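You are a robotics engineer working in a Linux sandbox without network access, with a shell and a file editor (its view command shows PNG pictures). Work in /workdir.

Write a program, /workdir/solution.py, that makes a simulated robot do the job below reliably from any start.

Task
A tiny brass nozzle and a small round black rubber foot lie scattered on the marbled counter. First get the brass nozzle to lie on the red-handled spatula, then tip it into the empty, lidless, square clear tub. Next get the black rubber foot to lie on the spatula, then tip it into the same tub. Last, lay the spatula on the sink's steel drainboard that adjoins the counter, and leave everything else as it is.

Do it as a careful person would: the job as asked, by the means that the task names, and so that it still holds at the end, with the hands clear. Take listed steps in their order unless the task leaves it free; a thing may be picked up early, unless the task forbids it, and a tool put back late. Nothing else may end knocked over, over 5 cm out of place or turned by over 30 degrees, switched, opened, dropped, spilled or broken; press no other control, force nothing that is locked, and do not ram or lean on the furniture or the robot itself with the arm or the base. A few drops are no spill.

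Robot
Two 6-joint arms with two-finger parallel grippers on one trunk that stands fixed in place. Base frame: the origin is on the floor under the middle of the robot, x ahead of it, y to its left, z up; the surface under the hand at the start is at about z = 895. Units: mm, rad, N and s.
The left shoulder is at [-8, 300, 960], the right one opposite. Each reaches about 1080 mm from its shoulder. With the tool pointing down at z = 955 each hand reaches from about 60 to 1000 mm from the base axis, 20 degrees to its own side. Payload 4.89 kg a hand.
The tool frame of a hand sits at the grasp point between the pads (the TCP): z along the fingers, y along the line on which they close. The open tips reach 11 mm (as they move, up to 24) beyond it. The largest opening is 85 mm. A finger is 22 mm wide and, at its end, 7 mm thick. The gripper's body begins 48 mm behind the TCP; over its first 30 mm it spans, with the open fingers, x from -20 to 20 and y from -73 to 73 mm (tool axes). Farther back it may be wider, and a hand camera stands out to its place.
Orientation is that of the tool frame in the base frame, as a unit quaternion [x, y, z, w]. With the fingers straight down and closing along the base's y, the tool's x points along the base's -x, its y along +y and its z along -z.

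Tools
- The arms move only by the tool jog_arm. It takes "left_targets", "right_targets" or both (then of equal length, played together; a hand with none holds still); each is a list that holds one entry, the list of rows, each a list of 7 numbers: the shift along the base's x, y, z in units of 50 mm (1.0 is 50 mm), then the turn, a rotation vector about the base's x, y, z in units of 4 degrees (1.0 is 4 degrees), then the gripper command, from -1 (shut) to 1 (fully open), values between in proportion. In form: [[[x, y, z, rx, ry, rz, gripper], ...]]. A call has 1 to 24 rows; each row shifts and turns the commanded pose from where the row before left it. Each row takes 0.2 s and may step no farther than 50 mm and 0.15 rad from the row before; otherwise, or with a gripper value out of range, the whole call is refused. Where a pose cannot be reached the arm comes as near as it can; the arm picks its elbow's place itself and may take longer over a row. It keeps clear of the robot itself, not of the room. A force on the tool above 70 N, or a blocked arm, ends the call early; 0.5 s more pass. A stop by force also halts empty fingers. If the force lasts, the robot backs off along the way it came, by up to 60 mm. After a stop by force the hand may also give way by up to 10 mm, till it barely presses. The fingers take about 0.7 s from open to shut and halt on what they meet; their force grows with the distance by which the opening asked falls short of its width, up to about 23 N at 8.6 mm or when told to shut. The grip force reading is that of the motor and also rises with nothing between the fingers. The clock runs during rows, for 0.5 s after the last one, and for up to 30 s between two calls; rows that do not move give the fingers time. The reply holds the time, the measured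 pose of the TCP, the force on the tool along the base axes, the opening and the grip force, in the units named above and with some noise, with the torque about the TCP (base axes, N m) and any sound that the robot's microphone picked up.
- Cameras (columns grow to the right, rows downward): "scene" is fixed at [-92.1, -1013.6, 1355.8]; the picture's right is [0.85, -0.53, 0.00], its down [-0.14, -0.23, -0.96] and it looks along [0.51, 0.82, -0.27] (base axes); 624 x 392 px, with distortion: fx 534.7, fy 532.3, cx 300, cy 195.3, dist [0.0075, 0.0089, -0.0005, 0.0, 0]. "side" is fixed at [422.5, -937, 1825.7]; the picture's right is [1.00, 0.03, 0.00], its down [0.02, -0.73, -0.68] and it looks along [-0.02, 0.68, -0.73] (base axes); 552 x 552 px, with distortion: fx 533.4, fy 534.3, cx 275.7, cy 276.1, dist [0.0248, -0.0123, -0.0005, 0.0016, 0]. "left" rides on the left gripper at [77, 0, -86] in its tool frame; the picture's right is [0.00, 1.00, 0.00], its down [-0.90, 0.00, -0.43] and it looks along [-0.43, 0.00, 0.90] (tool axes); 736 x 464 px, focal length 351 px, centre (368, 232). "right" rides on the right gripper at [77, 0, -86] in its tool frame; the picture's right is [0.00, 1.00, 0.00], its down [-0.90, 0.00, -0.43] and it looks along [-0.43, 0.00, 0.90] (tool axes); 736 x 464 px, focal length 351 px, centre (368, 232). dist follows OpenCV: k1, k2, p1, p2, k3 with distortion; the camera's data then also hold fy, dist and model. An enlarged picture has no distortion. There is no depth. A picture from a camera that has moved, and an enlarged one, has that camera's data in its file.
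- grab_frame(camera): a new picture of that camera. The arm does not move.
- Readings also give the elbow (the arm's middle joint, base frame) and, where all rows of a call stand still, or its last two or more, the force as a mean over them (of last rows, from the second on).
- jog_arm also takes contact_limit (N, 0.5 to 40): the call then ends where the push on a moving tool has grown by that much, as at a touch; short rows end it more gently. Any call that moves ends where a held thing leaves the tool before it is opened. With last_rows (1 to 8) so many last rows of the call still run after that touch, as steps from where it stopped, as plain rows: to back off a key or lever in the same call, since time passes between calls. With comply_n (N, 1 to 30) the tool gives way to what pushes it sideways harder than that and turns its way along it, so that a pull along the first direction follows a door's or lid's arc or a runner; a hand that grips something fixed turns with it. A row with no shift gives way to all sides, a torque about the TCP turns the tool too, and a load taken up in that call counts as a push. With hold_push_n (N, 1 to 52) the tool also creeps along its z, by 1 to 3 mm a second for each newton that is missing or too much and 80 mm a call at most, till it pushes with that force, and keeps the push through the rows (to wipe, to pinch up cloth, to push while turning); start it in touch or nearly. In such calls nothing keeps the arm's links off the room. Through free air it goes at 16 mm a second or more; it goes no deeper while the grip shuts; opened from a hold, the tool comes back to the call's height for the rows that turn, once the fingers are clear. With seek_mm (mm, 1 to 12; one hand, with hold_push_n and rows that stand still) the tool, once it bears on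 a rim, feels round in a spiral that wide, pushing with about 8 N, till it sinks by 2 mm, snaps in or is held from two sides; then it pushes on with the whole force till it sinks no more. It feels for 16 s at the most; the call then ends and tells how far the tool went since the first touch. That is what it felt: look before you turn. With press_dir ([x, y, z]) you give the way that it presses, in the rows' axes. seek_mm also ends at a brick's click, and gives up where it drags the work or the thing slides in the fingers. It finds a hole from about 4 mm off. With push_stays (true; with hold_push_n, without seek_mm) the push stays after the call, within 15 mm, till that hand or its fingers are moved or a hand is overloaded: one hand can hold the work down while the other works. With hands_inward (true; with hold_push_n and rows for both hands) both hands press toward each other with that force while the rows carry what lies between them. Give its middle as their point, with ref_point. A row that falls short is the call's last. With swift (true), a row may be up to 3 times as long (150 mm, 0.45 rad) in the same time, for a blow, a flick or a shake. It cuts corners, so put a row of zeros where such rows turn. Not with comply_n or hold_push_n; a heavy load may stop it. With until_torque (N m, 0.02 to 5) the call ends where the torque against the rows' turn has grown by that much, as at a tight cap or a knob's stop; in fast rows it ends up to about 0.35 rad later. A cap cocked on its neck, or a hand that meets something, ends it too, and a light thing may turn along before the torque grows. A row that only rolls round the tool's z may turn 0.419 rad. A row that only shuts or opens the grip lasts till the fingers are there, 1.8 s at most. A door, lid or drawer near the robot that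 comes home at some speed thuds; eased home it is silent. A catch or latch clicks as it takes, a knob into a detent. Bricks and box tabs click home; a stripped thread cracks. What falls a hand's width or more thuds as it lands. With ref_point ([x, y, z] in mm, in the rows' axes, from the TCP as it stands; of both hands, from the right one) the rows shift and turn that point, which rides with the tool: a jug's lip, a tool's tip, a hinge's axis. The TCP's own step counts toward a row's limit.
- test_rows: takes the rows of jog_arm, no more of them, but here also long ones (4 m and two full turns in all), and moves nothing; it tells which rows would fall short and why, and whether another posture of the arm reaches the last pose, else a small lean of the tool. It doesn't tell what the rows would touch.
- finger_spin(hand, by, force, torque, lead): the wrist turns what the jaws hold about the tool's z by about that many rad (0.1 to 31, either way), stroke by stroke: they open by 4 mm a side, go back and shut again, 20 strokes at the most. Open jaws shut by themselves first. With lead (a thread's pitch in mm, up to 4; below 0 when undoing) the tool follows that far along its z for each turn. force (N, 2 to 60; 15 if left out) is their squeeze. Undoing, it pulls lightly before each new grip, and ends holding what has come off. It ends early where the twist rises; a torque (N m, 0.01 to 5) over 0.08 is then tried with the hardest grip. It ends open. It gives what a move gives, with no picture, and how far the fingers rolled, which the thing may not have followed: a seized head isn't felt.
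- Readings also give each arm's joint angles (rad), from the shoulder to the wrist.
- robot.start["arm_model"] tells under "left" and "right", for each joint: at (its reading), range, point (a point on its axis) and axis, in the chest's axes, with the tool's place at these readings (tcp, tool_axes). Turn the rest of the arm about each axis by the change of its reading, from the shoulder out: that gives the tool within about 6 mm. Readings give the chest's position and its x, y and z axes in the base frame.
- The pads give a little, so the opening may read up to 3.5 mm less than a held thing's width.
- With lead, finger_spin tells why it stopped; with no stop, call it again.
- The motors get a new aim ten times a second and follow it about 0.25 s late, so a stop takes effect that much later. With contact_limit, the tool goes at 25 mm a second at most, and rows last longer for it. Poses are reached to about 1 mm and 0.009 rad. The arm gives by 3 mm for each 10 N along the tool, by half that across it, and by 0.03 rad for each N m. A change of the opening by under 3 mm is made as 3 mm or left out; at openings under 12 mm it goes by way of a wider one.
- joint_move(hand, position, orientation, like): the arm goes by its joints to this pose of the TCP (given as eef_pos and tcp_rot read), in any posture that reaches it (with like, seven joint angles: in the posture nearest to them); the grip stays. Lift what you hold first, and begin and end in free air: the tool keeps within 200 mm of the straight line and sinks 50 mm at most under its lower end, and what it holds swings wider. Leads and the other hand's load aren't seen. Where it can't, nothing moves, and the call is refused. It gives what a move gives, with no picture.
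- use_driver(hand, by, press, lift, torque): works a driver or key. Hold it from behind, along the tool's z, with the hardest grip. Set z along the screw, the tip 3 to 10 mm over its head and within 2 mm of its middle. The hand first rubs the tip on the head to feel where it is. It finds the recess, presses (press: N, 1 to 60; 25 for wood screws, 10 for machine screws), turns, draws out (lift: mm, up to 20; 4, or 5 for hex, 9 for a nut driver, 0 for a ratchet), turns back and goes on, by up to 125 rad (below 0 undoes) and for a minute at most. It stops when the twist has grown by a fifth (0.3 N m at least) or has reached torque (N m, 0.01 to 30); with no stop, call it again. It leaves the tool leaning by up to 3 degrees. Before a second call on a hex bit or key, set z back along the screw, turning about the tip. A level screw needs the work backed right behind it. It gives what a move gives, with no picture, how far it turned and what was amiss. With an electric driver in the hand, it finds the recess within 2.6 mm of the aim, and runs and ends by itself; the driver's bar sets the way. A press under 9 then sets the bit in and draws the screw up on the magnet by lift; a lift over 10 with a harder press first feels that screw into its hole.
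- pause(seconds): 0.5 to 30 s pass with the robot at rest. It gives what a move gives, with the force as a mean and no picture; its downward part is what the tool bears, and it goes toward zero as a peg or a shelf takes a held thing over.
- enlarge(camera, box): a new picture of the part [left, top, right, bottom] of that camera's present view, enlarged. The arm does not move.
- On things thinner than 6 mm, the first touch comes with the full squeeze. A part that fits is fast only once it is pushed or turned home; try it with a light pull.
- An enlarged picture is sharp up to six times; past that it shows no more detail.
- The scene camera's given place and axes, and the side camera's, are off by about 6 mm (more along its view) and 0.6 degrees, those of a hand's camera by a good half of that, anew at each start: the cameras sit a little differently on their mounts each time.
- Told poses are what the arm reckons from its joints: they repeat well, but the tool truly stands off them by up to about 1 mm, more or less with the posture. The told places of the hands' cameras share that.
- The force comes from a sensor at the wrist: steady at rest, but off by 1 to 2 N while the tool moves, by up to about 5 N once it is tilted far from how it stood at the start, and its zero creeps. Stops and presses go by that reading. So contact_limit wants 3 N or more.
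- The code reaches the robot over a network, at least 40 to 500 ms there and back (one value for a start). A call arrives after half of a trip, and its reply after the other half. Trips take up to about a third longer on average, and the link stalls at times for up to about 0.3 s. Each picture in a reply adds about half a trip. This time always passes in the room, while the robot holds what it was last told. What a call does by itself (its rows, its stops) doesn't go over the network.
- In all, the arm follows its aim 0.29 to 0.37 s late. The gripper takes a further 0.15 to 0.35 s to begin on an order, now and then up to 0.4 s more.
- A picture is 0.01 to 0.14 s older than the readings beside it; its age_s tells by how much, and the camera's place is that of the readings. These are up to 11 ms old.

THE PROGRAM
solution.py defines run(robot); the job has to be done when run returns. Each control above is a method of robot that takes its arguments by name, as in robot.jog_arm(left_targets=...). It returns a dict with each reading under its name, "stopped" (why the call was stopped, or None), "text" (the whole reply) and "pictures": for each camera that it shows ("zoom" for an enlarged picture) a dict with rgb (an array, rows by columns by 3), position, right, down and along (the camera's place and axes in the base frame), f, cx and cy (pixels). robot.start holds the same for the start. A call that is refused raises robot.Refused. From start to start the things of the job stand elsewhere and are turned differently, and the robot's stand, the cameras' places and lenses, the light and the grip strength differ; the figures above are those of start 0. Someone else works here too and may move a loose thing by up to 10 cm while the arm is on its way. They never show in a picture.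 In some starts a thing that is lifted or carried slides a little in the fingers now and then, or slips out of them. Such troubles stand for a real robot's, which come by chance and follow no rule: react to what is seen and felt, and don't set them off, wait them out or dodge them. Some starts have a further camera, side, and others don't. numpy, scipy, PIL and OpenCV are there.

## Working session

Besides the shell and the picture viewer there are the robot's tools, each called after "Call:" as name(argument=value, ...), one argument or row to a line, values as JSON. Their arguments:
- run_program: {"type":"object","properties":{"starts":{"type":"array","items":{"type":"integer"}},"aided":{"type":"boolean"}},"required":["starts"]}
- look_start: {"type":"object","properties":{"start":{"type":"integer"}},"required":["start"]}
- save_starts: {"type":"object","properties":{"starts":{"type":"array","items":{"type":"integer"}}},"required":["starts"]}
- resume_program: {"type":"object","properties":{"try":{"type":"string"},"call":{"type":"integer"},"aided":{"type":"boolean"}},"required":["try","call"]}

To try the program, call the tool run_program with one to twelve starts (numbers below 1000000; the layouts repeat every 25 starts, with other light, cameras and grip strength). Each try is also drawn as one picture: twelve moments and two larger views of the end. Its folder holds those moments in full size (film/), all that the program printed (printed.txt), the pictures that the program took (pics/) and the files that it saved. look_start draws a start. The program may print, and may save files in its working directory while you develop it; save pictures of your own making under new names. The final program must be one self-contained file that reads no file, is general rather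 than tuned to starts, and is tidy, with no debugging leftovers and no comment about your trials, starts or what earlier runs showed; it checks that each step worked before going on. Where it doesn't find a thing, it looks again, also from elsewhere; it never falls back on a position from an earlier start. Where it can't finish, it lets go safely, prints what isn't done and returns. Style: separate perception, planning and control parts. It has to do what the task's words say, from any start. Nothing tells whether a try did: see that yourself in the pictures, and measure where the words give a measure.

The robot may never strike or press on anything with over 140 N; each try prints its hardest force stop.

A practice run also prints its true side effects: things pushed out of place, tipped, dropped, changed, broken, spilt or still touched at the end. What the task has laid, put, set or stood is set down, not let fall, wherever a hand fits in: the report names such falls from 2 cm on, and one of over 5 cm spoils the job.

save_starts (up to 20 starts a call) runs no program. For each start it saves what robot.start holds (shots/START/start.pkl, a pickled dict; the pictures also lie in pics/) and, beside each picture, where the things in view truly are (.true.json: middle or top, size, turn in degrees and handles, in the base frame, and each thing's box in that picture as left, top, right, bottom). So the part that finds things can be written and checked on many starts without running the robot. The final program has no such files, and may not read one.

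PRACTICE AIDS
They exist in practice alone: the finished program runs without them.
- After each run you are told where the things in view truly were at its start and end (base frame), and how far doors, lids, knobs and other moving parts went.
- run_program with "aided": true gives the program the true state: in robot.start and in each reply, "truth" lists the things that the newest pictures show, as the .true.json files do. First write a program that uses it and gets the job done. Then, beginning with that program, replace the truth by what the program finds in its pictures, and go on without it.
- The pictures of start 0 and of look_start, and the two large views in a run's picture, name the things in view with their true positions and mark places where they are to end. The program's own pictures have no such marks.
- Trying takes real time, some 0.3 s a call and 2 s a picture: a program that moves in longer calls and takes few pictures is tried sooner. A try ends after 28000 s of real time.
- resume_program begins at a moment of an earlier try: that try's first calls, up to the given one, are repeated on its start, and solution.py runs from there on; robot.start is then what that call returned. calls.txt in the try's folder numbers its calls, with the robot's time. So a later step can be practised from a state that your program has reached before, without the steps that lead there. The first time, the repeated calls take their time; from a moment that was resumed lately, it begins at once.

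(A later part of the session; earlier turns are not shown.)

```bash
cd /workdir; cat > summ.py <<'E'
import pickle, json, glob, sys
for s in sorted(int(p.split('/')[1]) for p in glob.glob('shots/*/start.pkl')):
    d=pickle.load(open(f'shots/{s}/start.pkl','rb'))
    T={}
    for f in glob.glob(f'shots/{s}/pics/*.true.json'):
        for x in json.load(open(f))['things']: T[x['name']]=x
    print(s,'L',d['left_eef_pos'],'R',d['right_eef_pos'],'chest',d['chest position'], list(d['pictures']), d['pictures']['right']['f'])
    for x in T.values(): print('     ',' '.join(str(v) for k,v in x.items() if k not in('box',)))
E
python3 summ.py
```

```text
0 L [378.2, 86.2, 1304.7] R [319.1, -220.2, 1316.4] chest [-0.0, 0.1, 959.9] ['scene', 'right', 'left', 'side'] 351.3
      spray jet [497.0, 74.0, 906.0] [18.0, 18.0, 22.0] -58.0 0 [895.0, 917.0]
      rubber spatula [392.0, -169.0, 899.0] [255.0, 52.0, 9.0] 22.0 0 [895.0, 904.0]
      small clear tub [465.0, -527.0, 957.0] [164.0, 140.0, 125.0] -31.0 0 [895.0, 1020.0]
      rubber foot [685.0, -119.0, 902.0] [28.0, 28.0, 14.0] -106.0 0 [895.0, 909.0]
      clean side drainboard [530.0, 442.0, 872.0] [420.0, 505.0] 180.0
1 L [388.2, 0.6, 1256.1] R [401.6, -391.4, 1251.9] chest [0.0, 0.0, 960.0] ['scene', 'right', 'left', 'side'] 351.3
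      spray jet [450.0, -222.0, 906.0] [18.0, 18.0, 22.0] 102.0 0 [895.0, 917.0]
      rubber spatula [391.0, -479.0, 899.0] [255.0, 52.0, 9.0] 99.0 0 [895.0, 904.0]
      small clear tub [596.0, -407.0, 957.0] [164.0, 140.0, 125.0] -140.0 0 [895.0, 1020.0]
      rubber foot [618.0, -214.0, 902.0] [28.0, 28.0, 14.0] 29.0 0 [895.0, 909.0]
      clean side drainboard [530.0, 392.0, 872.0] [420.0, 505.0] -180.0
      capped wall faucet cold handle [794.0, -387.0, 1305.0] [[810.0, -405.0, 1310.0]] turns [0.0, 0.0, -1.0] [780.0, -370.0, 1300.0] 0.0 [0.0, 90.0]
      capped wall faucet hot handle [794.0, -153.0, 1305.0] [[810.0, -135.0, 1310.0]] turns [0.0, 0.0, 1.0] [780.0, -170.0, 1300.0] 0.0 [0.0, 90.0]
2 L [382.4, 66.7, 1291.6] R [413.7, -232.2, 1286.6] chest [0.0, 0.0, 960.1] ['scene', 'right', 'left', 'side'] 351.3
      spray jet [374.0, -95.0, 906.0] [18.0, 18.0, 22.0] 80.0 0 [895.0, 917.0]
      rubber spatula [555.0, -141.0, 899.0] [255.0, 52.0, 9.0] -136.0 0 [895.0, 904.0]
      small clear tub [618.0, -397.0, 957.0] [164.0, 140.0, 125.0] 21.0 0 [895.0, 1020.0]
      rubber foot [708.0, -139.0, 902.0] [28.0, 28.0, 14.0] -131.0 0 [895.0, 909.0]
      clean side drainboard [530.0, 442.0, 872.0] [420.0, 505.0] 180.0
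      capped wall faucet cold handle [794.0, -337.0, 1305.0] [[810.0, -355.0, 1310.0]] turns [0.0, 0.0, -1.0] [780.0, -320.0, 1300.0] 0.0 [0.0, 90.0]
      capped wall faucet hot handle [794.0, -104.0, 1305.0] [[810.0, -85.0, 1310.0]] turns [0.0, 0.0, 1.0] [780.0, -120.0, 1300.0] 0.0 [0.0, 90.0]
3 L [368.7, 121.0, 1268.9] R [452.7, -330.6, 1255.9] chest [-0.2, 0.1, 959.9] ['scene', 'right', 'left', 'side'] 351.3
      spray jet [453.0, -30.0, 906.0] [18.0, 18.0, 22.0] -133.0 0 [895.0, 917.0]
      rubber spatula [650.0, -239.0, 899.0] [255.0, 52.0, 9.0] -29.0 0 [895.0, 904.0]
      small clear tub [478.0, -459.0, 957.0] [164.0, 140.0, 125.0] -51.0 0 [895.0, 1020.0]
      rubber foot [536.0, 45.0, 902.0] [28.0, 28.0, 14.0] -53.0 0 [895.0, 909.0]
      clean side drainboard [530.0, 442.0, 872.0] [420.0, 505.0] -180.0
      capped wall faucet cold handle [794.0, -337.0, 1305.0] [[810.0, -355.0, 1310.0]] turns [0.0, 0.0, -1.0] [780.0, -320.0, 1300.0] 0.0 [0.0, 90.0]
      capped wall faucet hot handle [794.0, -103.0, 1305.0] [[810.0, -85.0, 1310.0]] turns [0.0, 0.0, 1.0] [780.0, -120.0, 1300.0] 0.0 [0.0, 90.0]
4 L [460.5, 114.0, 1210.3] R [390.7, -269.0, 1289.1] chest [-0.0, -0.1, 960.0] ['scene', 'right', 'left', 'side'] 351.3
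      spray jet [517.0, -128.0, 906.0] [18.0, 18.0, 22.0] 123.0 0 [895.0, 917.0]
      rubber spatula [637.0, -64.0, 899.0] [255.0, 52.0, 9.0] -74.0 0 [895.0, 904.0]
      small clear tub [665.0, -432.0, 957.0] [164.0, 140.0, 125.0] -129.0 0 [895.0, 1020.0]
      rubber foot [304.0, -85.0, 902.0] [28.0, 28.0, 14.0] -51.0 0 [895.0, 909.0]
      clean side drainboard [530.0, 442.0, 872.0] [420.0, 505.0] -180.0
      capped wall faucet hot handle [794.0, -103.0, 1305.0] [[810.0, -85.0, 1310.0]] turns [0.0, 0.0, 1.0] [780.0, -120.0, 1300.0] 0.0 [0.0, 90.0]
      capped wall faucet cold handle [794.0, -337.0, 1305.0] [[810.0, -355.0, 1310.0]] turns [0.0, 0.0, -1.0] [780.0, -320.0, 1300.0] 0.0 [0.0, 90.0]
5 L [454.6, 134.6, 1237.4] R [460.9, -318.8, 1240.5] chest [0.0, 0.2, 960.0] ['scene', 'right', 'left', 'side'] 351.3
      spray jet [433.0, -145.0, 906.0] [18.0, 18.0, 22.0] 55.0 0 [895.0, 917.0]
      rubber spatula [319.0, -139.0, 899.0] [255.0, 52.0, 9.0] 86.0 0 [895.0, 904.0]
      small clear tub [586.0, -431.0, 957.0] [164.0, 140.0, 125.0] -163.0 0 [895.0, 1020.0]
      rubber foot [466.0, 44.0, 902.0] [28.0, 28.0, 14.0] 86.0 0 [895.0, 909.0]
      clean side drainboard [530.0, 442.0, 872.0] [420.0, 505.0] -180.0
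      capped wall faucet cold handle [794.0, -337.0, 1305.0] [[810.0, -355.0, 1310.0]] turns [0.0, 0.0, -1.0] [780.0, -320.0, 1300.0] 0.0 [0.0, 90.0]
      capped wall faucet hot handle [794.0, -103.0, 1305.0] [[810.0, -85.0, 1310.0]] turns [0.0, 0.0, 1.0] [780.0, -120.0, 1300.0] 0.0 [0.0, 90.0]
6 L [377.2, 89.7, 1248.2] R [458.4, -323.2, 1243.9] chest [-0.2, -0.2, 960.0] ['scene', 'right', 'left', 'side'] 351.3
      spray jet [445.0, -14.0, 906.0] [18.0, 18.0, 22.0] -161.0 0 [895.0, 917.0]
      rubber spatula [329.0, -162.0, 899.0] [255.0, 52.0, 9.0] -12.0 0 [895.0, 904.0]
      small clear tub [695.0, -447.0, 957.0] [164.0, 140.0, 125.0] -43.0 0 [895.0, 1020.0]
      rubber foot [544.0, -125.0, 902.0] [28.0, 28.0, 14.0] -151.0 0 [895.0, 909.0]
      clean side drainboard [530.0, 442.0, 872.0] [420.0, 505.0] -180.0
      capped wall faucet cold handle [794.0, -337.0, 1305.0] [[810.0, -355.0, 1310.0]] turns [0.0, 0.0, -1.0] [780.0, -320.0, 1300.0] 0.0 [0.0, 90.0]
      capped wall faucet hot handle [794.0, -103.0, 1305.0] [[810.0, -85.0, 1310.0]] turns [0.0, 0.0, 1.0] [780.0, -120.0, 1300.0] 0.0 [0.0, 90.0]
7 L [371.3, 113.4, 1279.7] R [366.7, -127.1, 1313.2] chest [0.0, 0.1, 960.1] ['scene', 'right', 'left', 'side'] 351.3
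      spray jet [399.0, 40.0, 906.0] [18.0, 18.0, 22.0] 154.0 0 [895.0, 917.0]
      rubber spatula [298.0, -155.0, 899.0] [255.0, 52.0, 9.0] -98.0 0 [895.0, 904.0]
      small clear tub [478.0, -102.0, 957.0] [164.0, 140.0, 125.0] 39.0 0 [895.0, 1020.0]
      rubber foot [647.0, -33.0, 902.0] [28.0, 28.0, 14.0] 112.0 0 [895.0, 909.0]
      clean side drainboard [530.0, 442.0, 872.0] [420.0, 505.0] 180.0
      capped wall faucet hot handle [794.0, -104.0, 1305.0] [[810.0, -85.0, 1310.0]] turns [0.0, 0.0, 1.0] [780.0, -120.0, 1300.0] 0.0 [0.0, 90.0]
8 L [386.1, 37.7, 1211.3] R [424.3, -366.3, 1271.8] chest [0.1, -0.1, 960.0] ['scene', 'right', 'left', 'side'] 351.3
      spray jet [539.0, -1.0, 906.0] [18.0, 18.0, 22.0] -168.0 0 [895.0, 917.0]
      rubber spatula [553.0, -283.0, 899.0] [255.0, 52.0, 9.0] 177.0 0 [895.0, 904.0]
      small clear tub [493.0, -502.0, 957.0] [164.0, 140.0, 125.0] 133.0 0 [895.0, 1020.0]
      rubber foot [451.0, -184.0, 902.0] [28.0, 28.0, 14.0] -59.0 0 [895.0, 909.0]
      clean side drainboard [530.0, 442.0, 872.0] [420.0, 505.0] -180.0
      capped wall faucet cold handle [794.0, -337.0, 1305.0] [[810.0, -355.0, 1310.0]] turns [0.0, 0.0, -1.0] [780.0, -320.0, 1300.0] 0.0 [0.0, 90.0]
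      capped wall faucet hot handle [794.0, -103.0, 1305.0] [[810.0, -85.0, 1310.0]] turns [0.0, 0.0, 1.0] [780.0, -120.0, 1300.0] 0.0 [0.0, 90.0]
9 L [451.3, 147.7, 1244.5] R [414.2, -231.3, 1254.0] chest [-0.1, -0.0, 959.8] ['scene', 'right', 'left', 'side'] 351.3
      spray jet [329.0, -171.0, 906.0] [18.0, 18.0, 22.0] -91.0 0 [895.0, 917.0]
      rubber spatula [438.0, -100.0, 899.0] [255.0, 52.0, 9.0] -3.0 0 [895.0, 904.0]
      small clear tub [570.0, -320.0, 957.0] [164.0, 140.0, 125.0] 45.0 0 [895.0, 1020.0]
      rubber foot [596.0, 7.0, 902.0] [28.0, 28.0, 14.0] -127.0 0 [895.0, 909.0]
      clean side drainboard [530.0, 442.0, 872.0] [420.0, 505.0] 180.0
      capped wall faucet cold handle [794.0, -337.0, 1305.0] [[810.0, -355.0, 1310.0]] turns [0.0, 0.0, -1.0] [780.0, -320.0, 1300.0] 0.0 [0.0, 90.0]
      capped wall faucet hot handle [794.0, -104.0, 1305.0] [[810.0, -85.0, 1310.0]] turns [0.0, 0.0, 1.0] [780.0, -120.0, 1300.0] 0.0 [0.0, 90.0]
10 L [464.3, 97.5, 1211.0] R [390.0, -270.0, 1288.4] chest [-0.0, 0.2, 960.0] ['scene', 'right', 'left', 'side'] 351.3
      spray jet [503.0, -234.0, 906.0] [18.0, 18.0, 22.0] -103.0 0 [895.0, 917.0]
      rubber spatula [374.0, -265.0, 899.0] [255.0, 52.0, 9.0] 60.0 0 [895.0, 904.0]
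      small clear tub [708.0, -331.0, 957.0] [164.0, 140.0, 125.0] 156.0 0 [895.0, 1020.0]
      rubber foot [705.0, -190.0, 902.0] [28.0, 28.0, 14.0] 34.0 0 [895.0, 909.0]
      clean side drainboard [530.0, 392.0, 872.0] [420.0, 505.0] 180.0
      capped wall faucet hot handle [794.0, -154.0, 1305.0] [[810.0, -135.0, 1310.0]] turns [0.0, 0.0, 1.0] [780.0, -170.0, 1300.0] 0.0 [0.0, 90.0]
      capped wall faucet cold handle [794.0, -387.0, 1305.0] [[810.0, -405.0, 1310.0]] turns [0.0, 0.0, -1.0] [780.0, -370.0, 1300.0] 0.0 [0.0, 90.0]
11 L [382.7, 64.7, 1211.1] R [328.6, -206.0, 1332.4] chest [0.0, -0.1, 960.0] ['scene', 'right', 'left', 'side'] 351.3
      spray jet [393.0, -8.0, 906.0] [18.0, 18.0, 22.0] 157.0 0 [895.0, 917.0]
      rubber spatula [343.0, -257.0, 899.0] [255.0, 52.0, 9.0] -177.0 0 [895.0, 904.0]
      small clear tub [741.0, -325.0, 957.0] [164.0, 140.0, 125.0] 112.0 0 [895.0, 1020.0]
      rubber foot [705.0, -21.0, 902.0] [28.0, 28.0, 14.0] 7.0 0 [895.0, 909.0]
      clean side drainboard [530.0, 392.0, 872.0] [420.0, 505.0] 180.0
12 L [382.6, 66.1, 1233.7] R [407.4, -242.8, 1272.1] chest [-0.1, 0.1, 960.1] ['scene', 'right', 'left', 'side'] 351.3
      spray jet [388.0, -169.0, 906.0] [18.0, 18.0, 22.0] 6.0 0 [895.0, 917.0]
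      rubber spatula [440.0, -339.0, 899.0] [255.0, 52.0, 9.0] 19.0 0 [895.0, 904.0]
      small clear tub [695.0, -300.0, 957.0] [164.0, 140.0, 125.0] -148.0 0 [895.0, 1020.0]
      rubber foot [706.0, -69.0, 902.0] [28.0, 28.0, 14.0] 99.0 0 [895.0, 909.0]
      clean side drainboard [530.0, 442.0, 872.0] [420.0, 505.0] 180.0
      capped wall faucet cold handle [794.0, -337.0, 1305.0] [[810.0, -355.0, 1310.0]] turns [0.0, 0.0, -1.0] [780.0, -320.0, 1300.0] 0.0 [0.0, 90.0]
      capped wall faucet hot handle [794.0, -104.0, 1305.0] [[810.0, -85.0, 1310.0]] turns [0.0, 0.0, 1.0] [780.0, -120.0, 1300.0] 0.0 [0.0, 90.0]
13 L [370.3, 117.3, 1264.6] R [336.3, -193.3, 1312.8] chest [-0.0, -0.2, 960.1] ['scene', 'right', 'left', 'side'] 351.3
      spray jet [348.0, -83.0, 906.0] [18.0, 18.0, 22.0] -46.0 0 [895.0, 917.0]
      rubber spatula [316.0, -198.0, 899.0] [255.0, 52.0, 9.0] 15.0 0 [895.0, 904.0]
      small clear tub [613.0, -171.0, 957.0] [164.0, 140.0, 125.0] -56.0 0 [895.0, 1020.0]
      rubber foot [463.0, -105.0, 902.0] [28.0, 28.0, 14.0] -38.0 0 [895.0, 909.0]
      clean side drainboard [530.0, 442.0, 872.0] [420.0, 505.0] 180.0
14 L [383.6, 58.0, 1290.5] R [453.4, -329.0, 1249.8] chest [0.1, -0.1, 959.9] ['scene', 'right', 'left', 'side'] 351.3
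      spray jet [510.0, -175.0, 906.0] [18.0, 18.0, 22.0] -141.0 0 [895.0, 917.0]
      rubber spatula [364.0, -354.0, 899.0] [255.0, 52.0, 9.0] -68.0 0 [895.0, 904.0]
      small clear tub [647.0, -483.0, 957.0] [164.0, 140.0, 125.0] 29.0 0 [895.0, 1020.0]
      rubber foot [671.0, 43.0, 902.0] [28.0, 28.0, 14.0] 49.0 0 [895.0, 909.0]
      clean side drainboard [530.0, 442.0, 872.0] [420.0, 505.0] -180.0
      capped wall faucet cold handle [794.0, -337.0, 1305.0] [[810.0, -355.0, 1310.0]] turns [0.0, 0.0, -1.0] [780.0, -320.0, 1300.0] 0.0 [0.0, 90.0]
      capped wall faucet hot handle [794.0, -103.0, 1305.0] [[810.0, -85.0, 1310.0]] turns [0.0, 0.0, 1.0] [780.0, -120.0, 1300.0] 0.0 [0.0, 90.0]
15 L [387.6, 21.7, 1283.6] R [444.4, -342.9, 1258.5] chest [-0.1, -0.0, 959.8] ['scene', 'right', 'left', 'side'] 351.3
      spray jet [469.0, -116.0, 906.0] [18.0, 18.0, 22.0] -145.0 0 [895.0, 917.0]
      rubber spatula [447.0, -280.0, 899.0] [255.0, 52.0, 9.0] 1.0 0 [895.0, 904.0]
      small clear tub [490.0, -524.0, 957.0] [164.0, 140.0, 125.0] -12.0 0 [895.0, 1020.0]
      rubber foot [570.0, -183.0, 902.0] [28.0, 28.0, 14.0] 172.0 0 [895.0, 909.0]
      clean side drainboard [530.0, 442.0, 872.0] [420.0, 505.0] -180.0
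      capped wall faucet cold handle [794.0, -337.0, 1305.0] [[810.0, -355.0, 1310.0]] turns [0.0, 0.0, -1.0] [780.0, -320.0, 1300.0] 0.0 [0.0, 90.0]
      capped wall faucet hot handle [794.0, -103.0, 1305.0] [[810.0, -85.0, 1310.0]] turns [0.0, 0.0, 1.0] [780.0, -120.0, 1300.0] 0.0 [0.0, 90.0]
16 L [334.0, 196.7, 1318.0] R [361.0, -143.9, 1307.2] chest [-0.2, 0.1, 960.0] ['scene', 'right', 'left', 'side'] 351.3
      spray jet [495.0, -33.0, 906.0] [18.0, 18.0, 22.0] 122.0 0 [895.0, 917.0]
      rubber spatula [532.0, 80.0, 899.0] [255.0, 52.0, 9.0] -10.0 0 [895.0, 904.0]
      small clear tub [470.0, -280.0, 957.0] [164.0, 140.0, 125.0] -75.0 0 [895.0, 1020.0]
      rubber foot [700.0, -15.0, 902.0] [28.0, 28.0, 14.0] -166.0 0 [895.0, 909.0]
      clean side drainboard [530.0, 442.0, 872.0] [420.0, 505.0] -180.0
      capped wall faucet hot handle [794.0, -103.0, 1305.0] [[810.0, -85.0, 1310.0]] turns [0.0, 0.0, 1.0] [780.0, -120.0, 1300.0] 0.0 [0.0, 90.0]
17 L [377.5, 89.9, 1292.6] R [430.6, -359.3, 1254.6] chest [0.1, 0.1, 960.0] ['scene', 'right', 'left', 'side'] 351.3
      spray jet [277.0, 13.0, 906.0] [18.0, 18.0, 22.0] -87.0 0 [895.0, 917.0]
      rubber spatula [419.0, -326.0, 899.0] [255.0, 52.0, 9.0] 152.0 0 [895.0, 904.0]
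      small clear tub [707.0, -324.0, 957.0] [164.0, 140.0, 125.0] -7.0 0 [895.0, 1020.0]
      rubber foot [396.0, -126.0, 902.0] [28.0, 28.0, 14.0] 101.0 0 [895.0, 909.0]
      clean side drainboard [530.0, 392.0, 872.0] [420.0, 505.0] -180.0
      capped wall faucet cold handle [794.0, -387.0, 1305.0] [[810.0, -405.0, 1310.0]] turns [0.0, 0.0, -1.0] [780.0, -370.0, 1300.0] 0.0 [0.0, 90.0]
      capped wall faucet hot handle [794.0, -153.0, 1305.0] [[810.0, -135.0, 1310.0]] turns [0.0, 0.0, 1.0] [780.0, -170.0, 1300.0] 0.0 [0.0, 90.0]
18 L [364.8, 134.1, 1284.7] R [324.7, -212.1, 1324.3] chest [-0.2, -0.0, 960.0] ['scene', 'right', 'left', 'side'] 351.3
      spray jet [458.0, -200.0, 906.0] [18.0, 18.0, 22.0] 67.0 0 [895.0, 917.0]
      rubber spatula [548.0, -316.0, 899.0] [255.0, 52.0, 9.0] 28.0 0 [895.0, 904.0]
      small clear tub [734.0, -63.0, 957.0] [164.0, 140.0, 125.0] 94.0 0 [895.0, 1020.0]
      rubber foot [415.0, -54.0, 902.0] [28.0, 28.0, 14.0] -1.0 0 [895.0, 909.0]
      clean side drainboard [530.0, 492.0, 872.0] [420.0, 505.0] 180.0
19 L [368.5, 120.0, 1296.4] R [357.9, -149.0, 1304.2] chest [-0.0, -0.1, 960.1] ['scene', 'right', 'left', 'side'] 351.3
      spray jet [346.0, -223.0, 906.0] [18.0, 18.0, 22.0] 117.0 0 [895.0, 917.0]
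      rubber spatula [315.0, 8.0, 899.0] [255.0, 52.0, 9.0] -117.0 0 [895.0, 904.0]
      small clear tub [578.0, -303.0, 957.0] [164.0, 140.0, 125.0] -63.0 0 [895.0, 1020.0]
      rubber foot [660.0, 69.0, 902.0] [28.0, 28.0, 14.0] -147.0 0 [895.0, 909.0]
      clean side drainboard [530.0, 442.0, 872.0] [420.0, 505.0] -180.0
      capped wall faucet hot handle [794.0, -103.0, 1305.0] [[810.0, -85.0, 1310.0]] turns [0.0, 0.0, 1.0] [780.0, -120.0, 1300.0] 0.0 [0.0, 90.0]
20 L [376.1, 95.9, 1243.5] R [486.7, -278.3, 1254.7] chest [0.2, -0.0, 960.0] ['scene', 'right', 'left', 'side'] 351.3
      spray jet [363.0, -89.0, 906.0] [18.0, 18.0, 22.0] -9.0 0 [895.0, 917.0]
      rubber spatula [517.0, 22.0, 899.0] [255.0, 52.0, 9.0] 175.0 0 [895.0, 904.0]
      small clear tub [691.0, -342.0, 957.0] [164.0, 140.0, 125.0] -165.0 0 [895.0, 1020.0]
      rubber foot [548.0, -210.0, 902.0] [28.0, 28.0, 14.0] -25.0 0 [895.0, 909.0]
      clean side drainboard [530.0, 392.0, 872.0] [420.0, 505.0] 180.0
      capped wall faucet cold handle [794.0, -387.0, 1305.0] [[810.0, -405.0, 1310.0]] turns [0.0, 0.0, -1.0] [780.0, -370.0, 1300.0] 0.0 [0.0, 90.0]
      capped wall faucet hot handle [794.0, -154.0, 1305.0] [[810.0, -135.0, 1310.0]] turns [0.0, 0.0, 1.0] [780.0, -170.0, 1300.0] 0.0 [0.0, 90.0]
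21 L [449.8, 150.0, 1210.7] R [410.4, -238.0, 1266.6] chest [0.1, 0.2, 959.8] ['scene', 'right', 'left', 'side'] 351.3
      spray jet [407.0, -90.0, 906.0] [18.0, 18.0, 22.0] -136.0 0 [895.0, 917.0]
      rubber spatula [578.0, -122.0, 899.0] [255.0, 52.0, 9.0] 30.0 0 [895.0, 904.0]
      small clear tub [486.0, -480.0, 957.0] [164.0, 140.0, 125.0] -16.0 0 [895.0, 1020.0]
      rubber foot [597.0, 66.0, 902.0] [28.0, 28.0, 14.0] -29.0 0 [895.0, 909.0]
      clean side drainboard [530.0, 442.0, 872.0] [420.0, 505.0] 180.0
      capped wall faucet cold handle [794.0, -337.0, 1305.0] [[810.0, -355.0, 1310.0]] turns [0.0, 0.0, -1.0] [780.0, -320.0, 1300.0] 0.0 [0.0, 90.0]
      capped wall faucet hot handle [794.0, -104.0, 1305.0] [[810.0, -85.0, 1310.0]] turns [0.0, 0.0, 1.0] [780.0, -120.0, 1300.0] 0.0 [0.0, 90.0]
22 L [361.6, 141.6, 1322.2] R [441.5, -172.6, 1243.0] chest [-0.0, 0.1, 960.1] ['scene', 'right', 'left', 'side'] 351.3
      spray jet [411.0, -118.0, 906.0] [18.0, 18.0, 22.0] -95.0 0 [895.0, 917.0]
      rubber spatula [643.0, -26.0, 899.0] [255.0, 52.0, 9.0] 68.0 0 [895.0, 904.0]
      small clear tub [706.0, -328.0, 957.0] [164.0, 140.0, 125.0] 91.0 0 [895.0, 1020.0]
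      rubber foot [655.0, -205.0, 902.0] [28.0, 28.0, 14.0] -18.0 0 [895.0, 909.0]
      clean side drainboard [530.0, 442.0, 872.0] [420.0, 505.0] 180.0
      capped wall faucet hot handle [794.0, -104.0, 1305.0] [[810.0, -85.0, 1310.0]] turns [0.0, 0.0, 1.0] [780.0, -120.0, 1300.0] 0.0 [0.0, 90.0]
      capped wall faucet cold handle [794.0, -337.0, 1305.0] [[810.0, -355.0, 1310.0]] turns [0.0, 0.0, -1.0] [780.0, -320.0, 1300.0] 0.0 [0.0, 90.0]
23 L [372.4, 109.9, 1266.1] R [378.3, -286.3, 1301.7] chest [-0.1, 0.1, 959.8] ['scene', 'right', 'left', 'side'] 351.3
      spray jet [539.0, -254.0, 906.0] [18.0, 18.0, 22.0] -129.0 0 [895.0, 917.0]
      rubber spatula [415.0, -119.0, 899.0] [255.0, 52.0, 9.0] 91.0 0 [895.0, 904.0]
      small clear tub [530.0, -513.0, 957.0] [164.0, 140.0, 125.0] 61.0 0 [895.0, 1020.0]
      rubber foot [694.0, 24.0, 902.0] [28.0, 28.0, 14.0] 71.0 0 [895.0, 909.0]
      clean side drainboard [530.0, 442.0, 872.0] [420.0, 505.0] -180.0
      capped wall faucet cold handle [794.0, -337.0, 1305.0] [[810.0, -355.0, 1310.0]] turns [0.0, 0.0, -1.0] [780.0, -320.0, 1300.0] 0.0 [0.0, 90.0]
24 L [378.8, 85.3, 1296.2] R [442.5, -343.7, 1236.5] chest [-0.0, 0.1, 960.0] ['scene', 'right', 'left', 'side'] 351.3
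      spray jet [270.0, -147.0, 906.0] [18.0, 18.0, 22.0] -65.0 0 [895.0, 917.0]
      rubber spatula [753.0, -199.0, 899.0] [255.0, 52.0, 9.0] -115.0 0 [895.0, 904.0]
      small clear tub [567.0, -346.0, 957.0] [164.0, 140.0, 125.0] 76.0 0 [895.0, 1020.0]
      rubber foot [554.0, -105.0, 902.0] [28.0, 28.0, 14.0] -141.0 0 [895.0, 909.0]
      clean side drainboard [530.0, 442.0, 872.0] [420.0, 505.0] -180.0
      capped wall faucet cold handle [794.0, -337.0, 1305.0] [[810.0, -355.0, 1310.0]] turns [0.0, 0.0, -1.0] [780.0, -320.0, 1300.0] 0.0 [0.0, 90.0]
      capped wall faucet hot handle [794.0, -103.0, 1305.0] [[810.0, -85.0, 1310.0]] turns [0.0, 0.0, 1.0] [780.0, -120.0, 1300.0] 0.0 [0.0, 90.0]
```

```bash
cd /workdir; mkdir -p tmp; cat > mont.py <<'E'
import sys, numpy as np
from PIL import Image, ImageDraw
def mont(files,out,cols=3,scale=1.0,labels=None):
    ims=[Image.open(f).convert('RGB') if isinstance(f,str) else Image.fromarray(f) for f in files]
    w=int(max(i.width for i in ims)*scale);h=int(max(i.height for i in ims)*scale)
    rows=(len(ims)+cols-1)//cols
    M=Image.new('RGB',(w*cols,h*rows))
    for k,i in enumerate(ims):
        i=i.resize((int(i.width*scale),int(i.height*scale)),Image.LANCZOS)
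        ImageDraw.Draw(i).text((3,3),str(labels[k] if labels else (files[k] if isinstance(files[k],str) else k))[-40:],fill=(0,255,0))
        M.paste(i,((k%cols)*w,(k//cols)*h))
    M.save(out)
if __name__=='__main__':
    mont(sys.argv[4:],sys.argv[1],int(sys.argv[2]),float(sys.argv[3]))
E
python3 mont.py tmp/a.png 3 0.85 $(for i in 1 2 3 4 5 6 7 8 9 10 11 12; do echo shots/$i/pics/000_right.png; done)
python3 mont.py tmp/b.png 3 0.85 $(for i in 13 14 15 16 17 18 19 20 21 22 23 24; do echo shots/$i/pics/000_right.png; done)
python3 mont.py tmp/c.png 3 1 $(for i in 1 2 3 4 5 6 7 8 9; do echo shots/$i/pics/000_scene.png; done)
python3 mont.py tmp/d.png 3 1 $(for i in 1 2 3 4 5 6; do echo shots/$i/pics/000_side.png; done)
```

```text
(no output)
```

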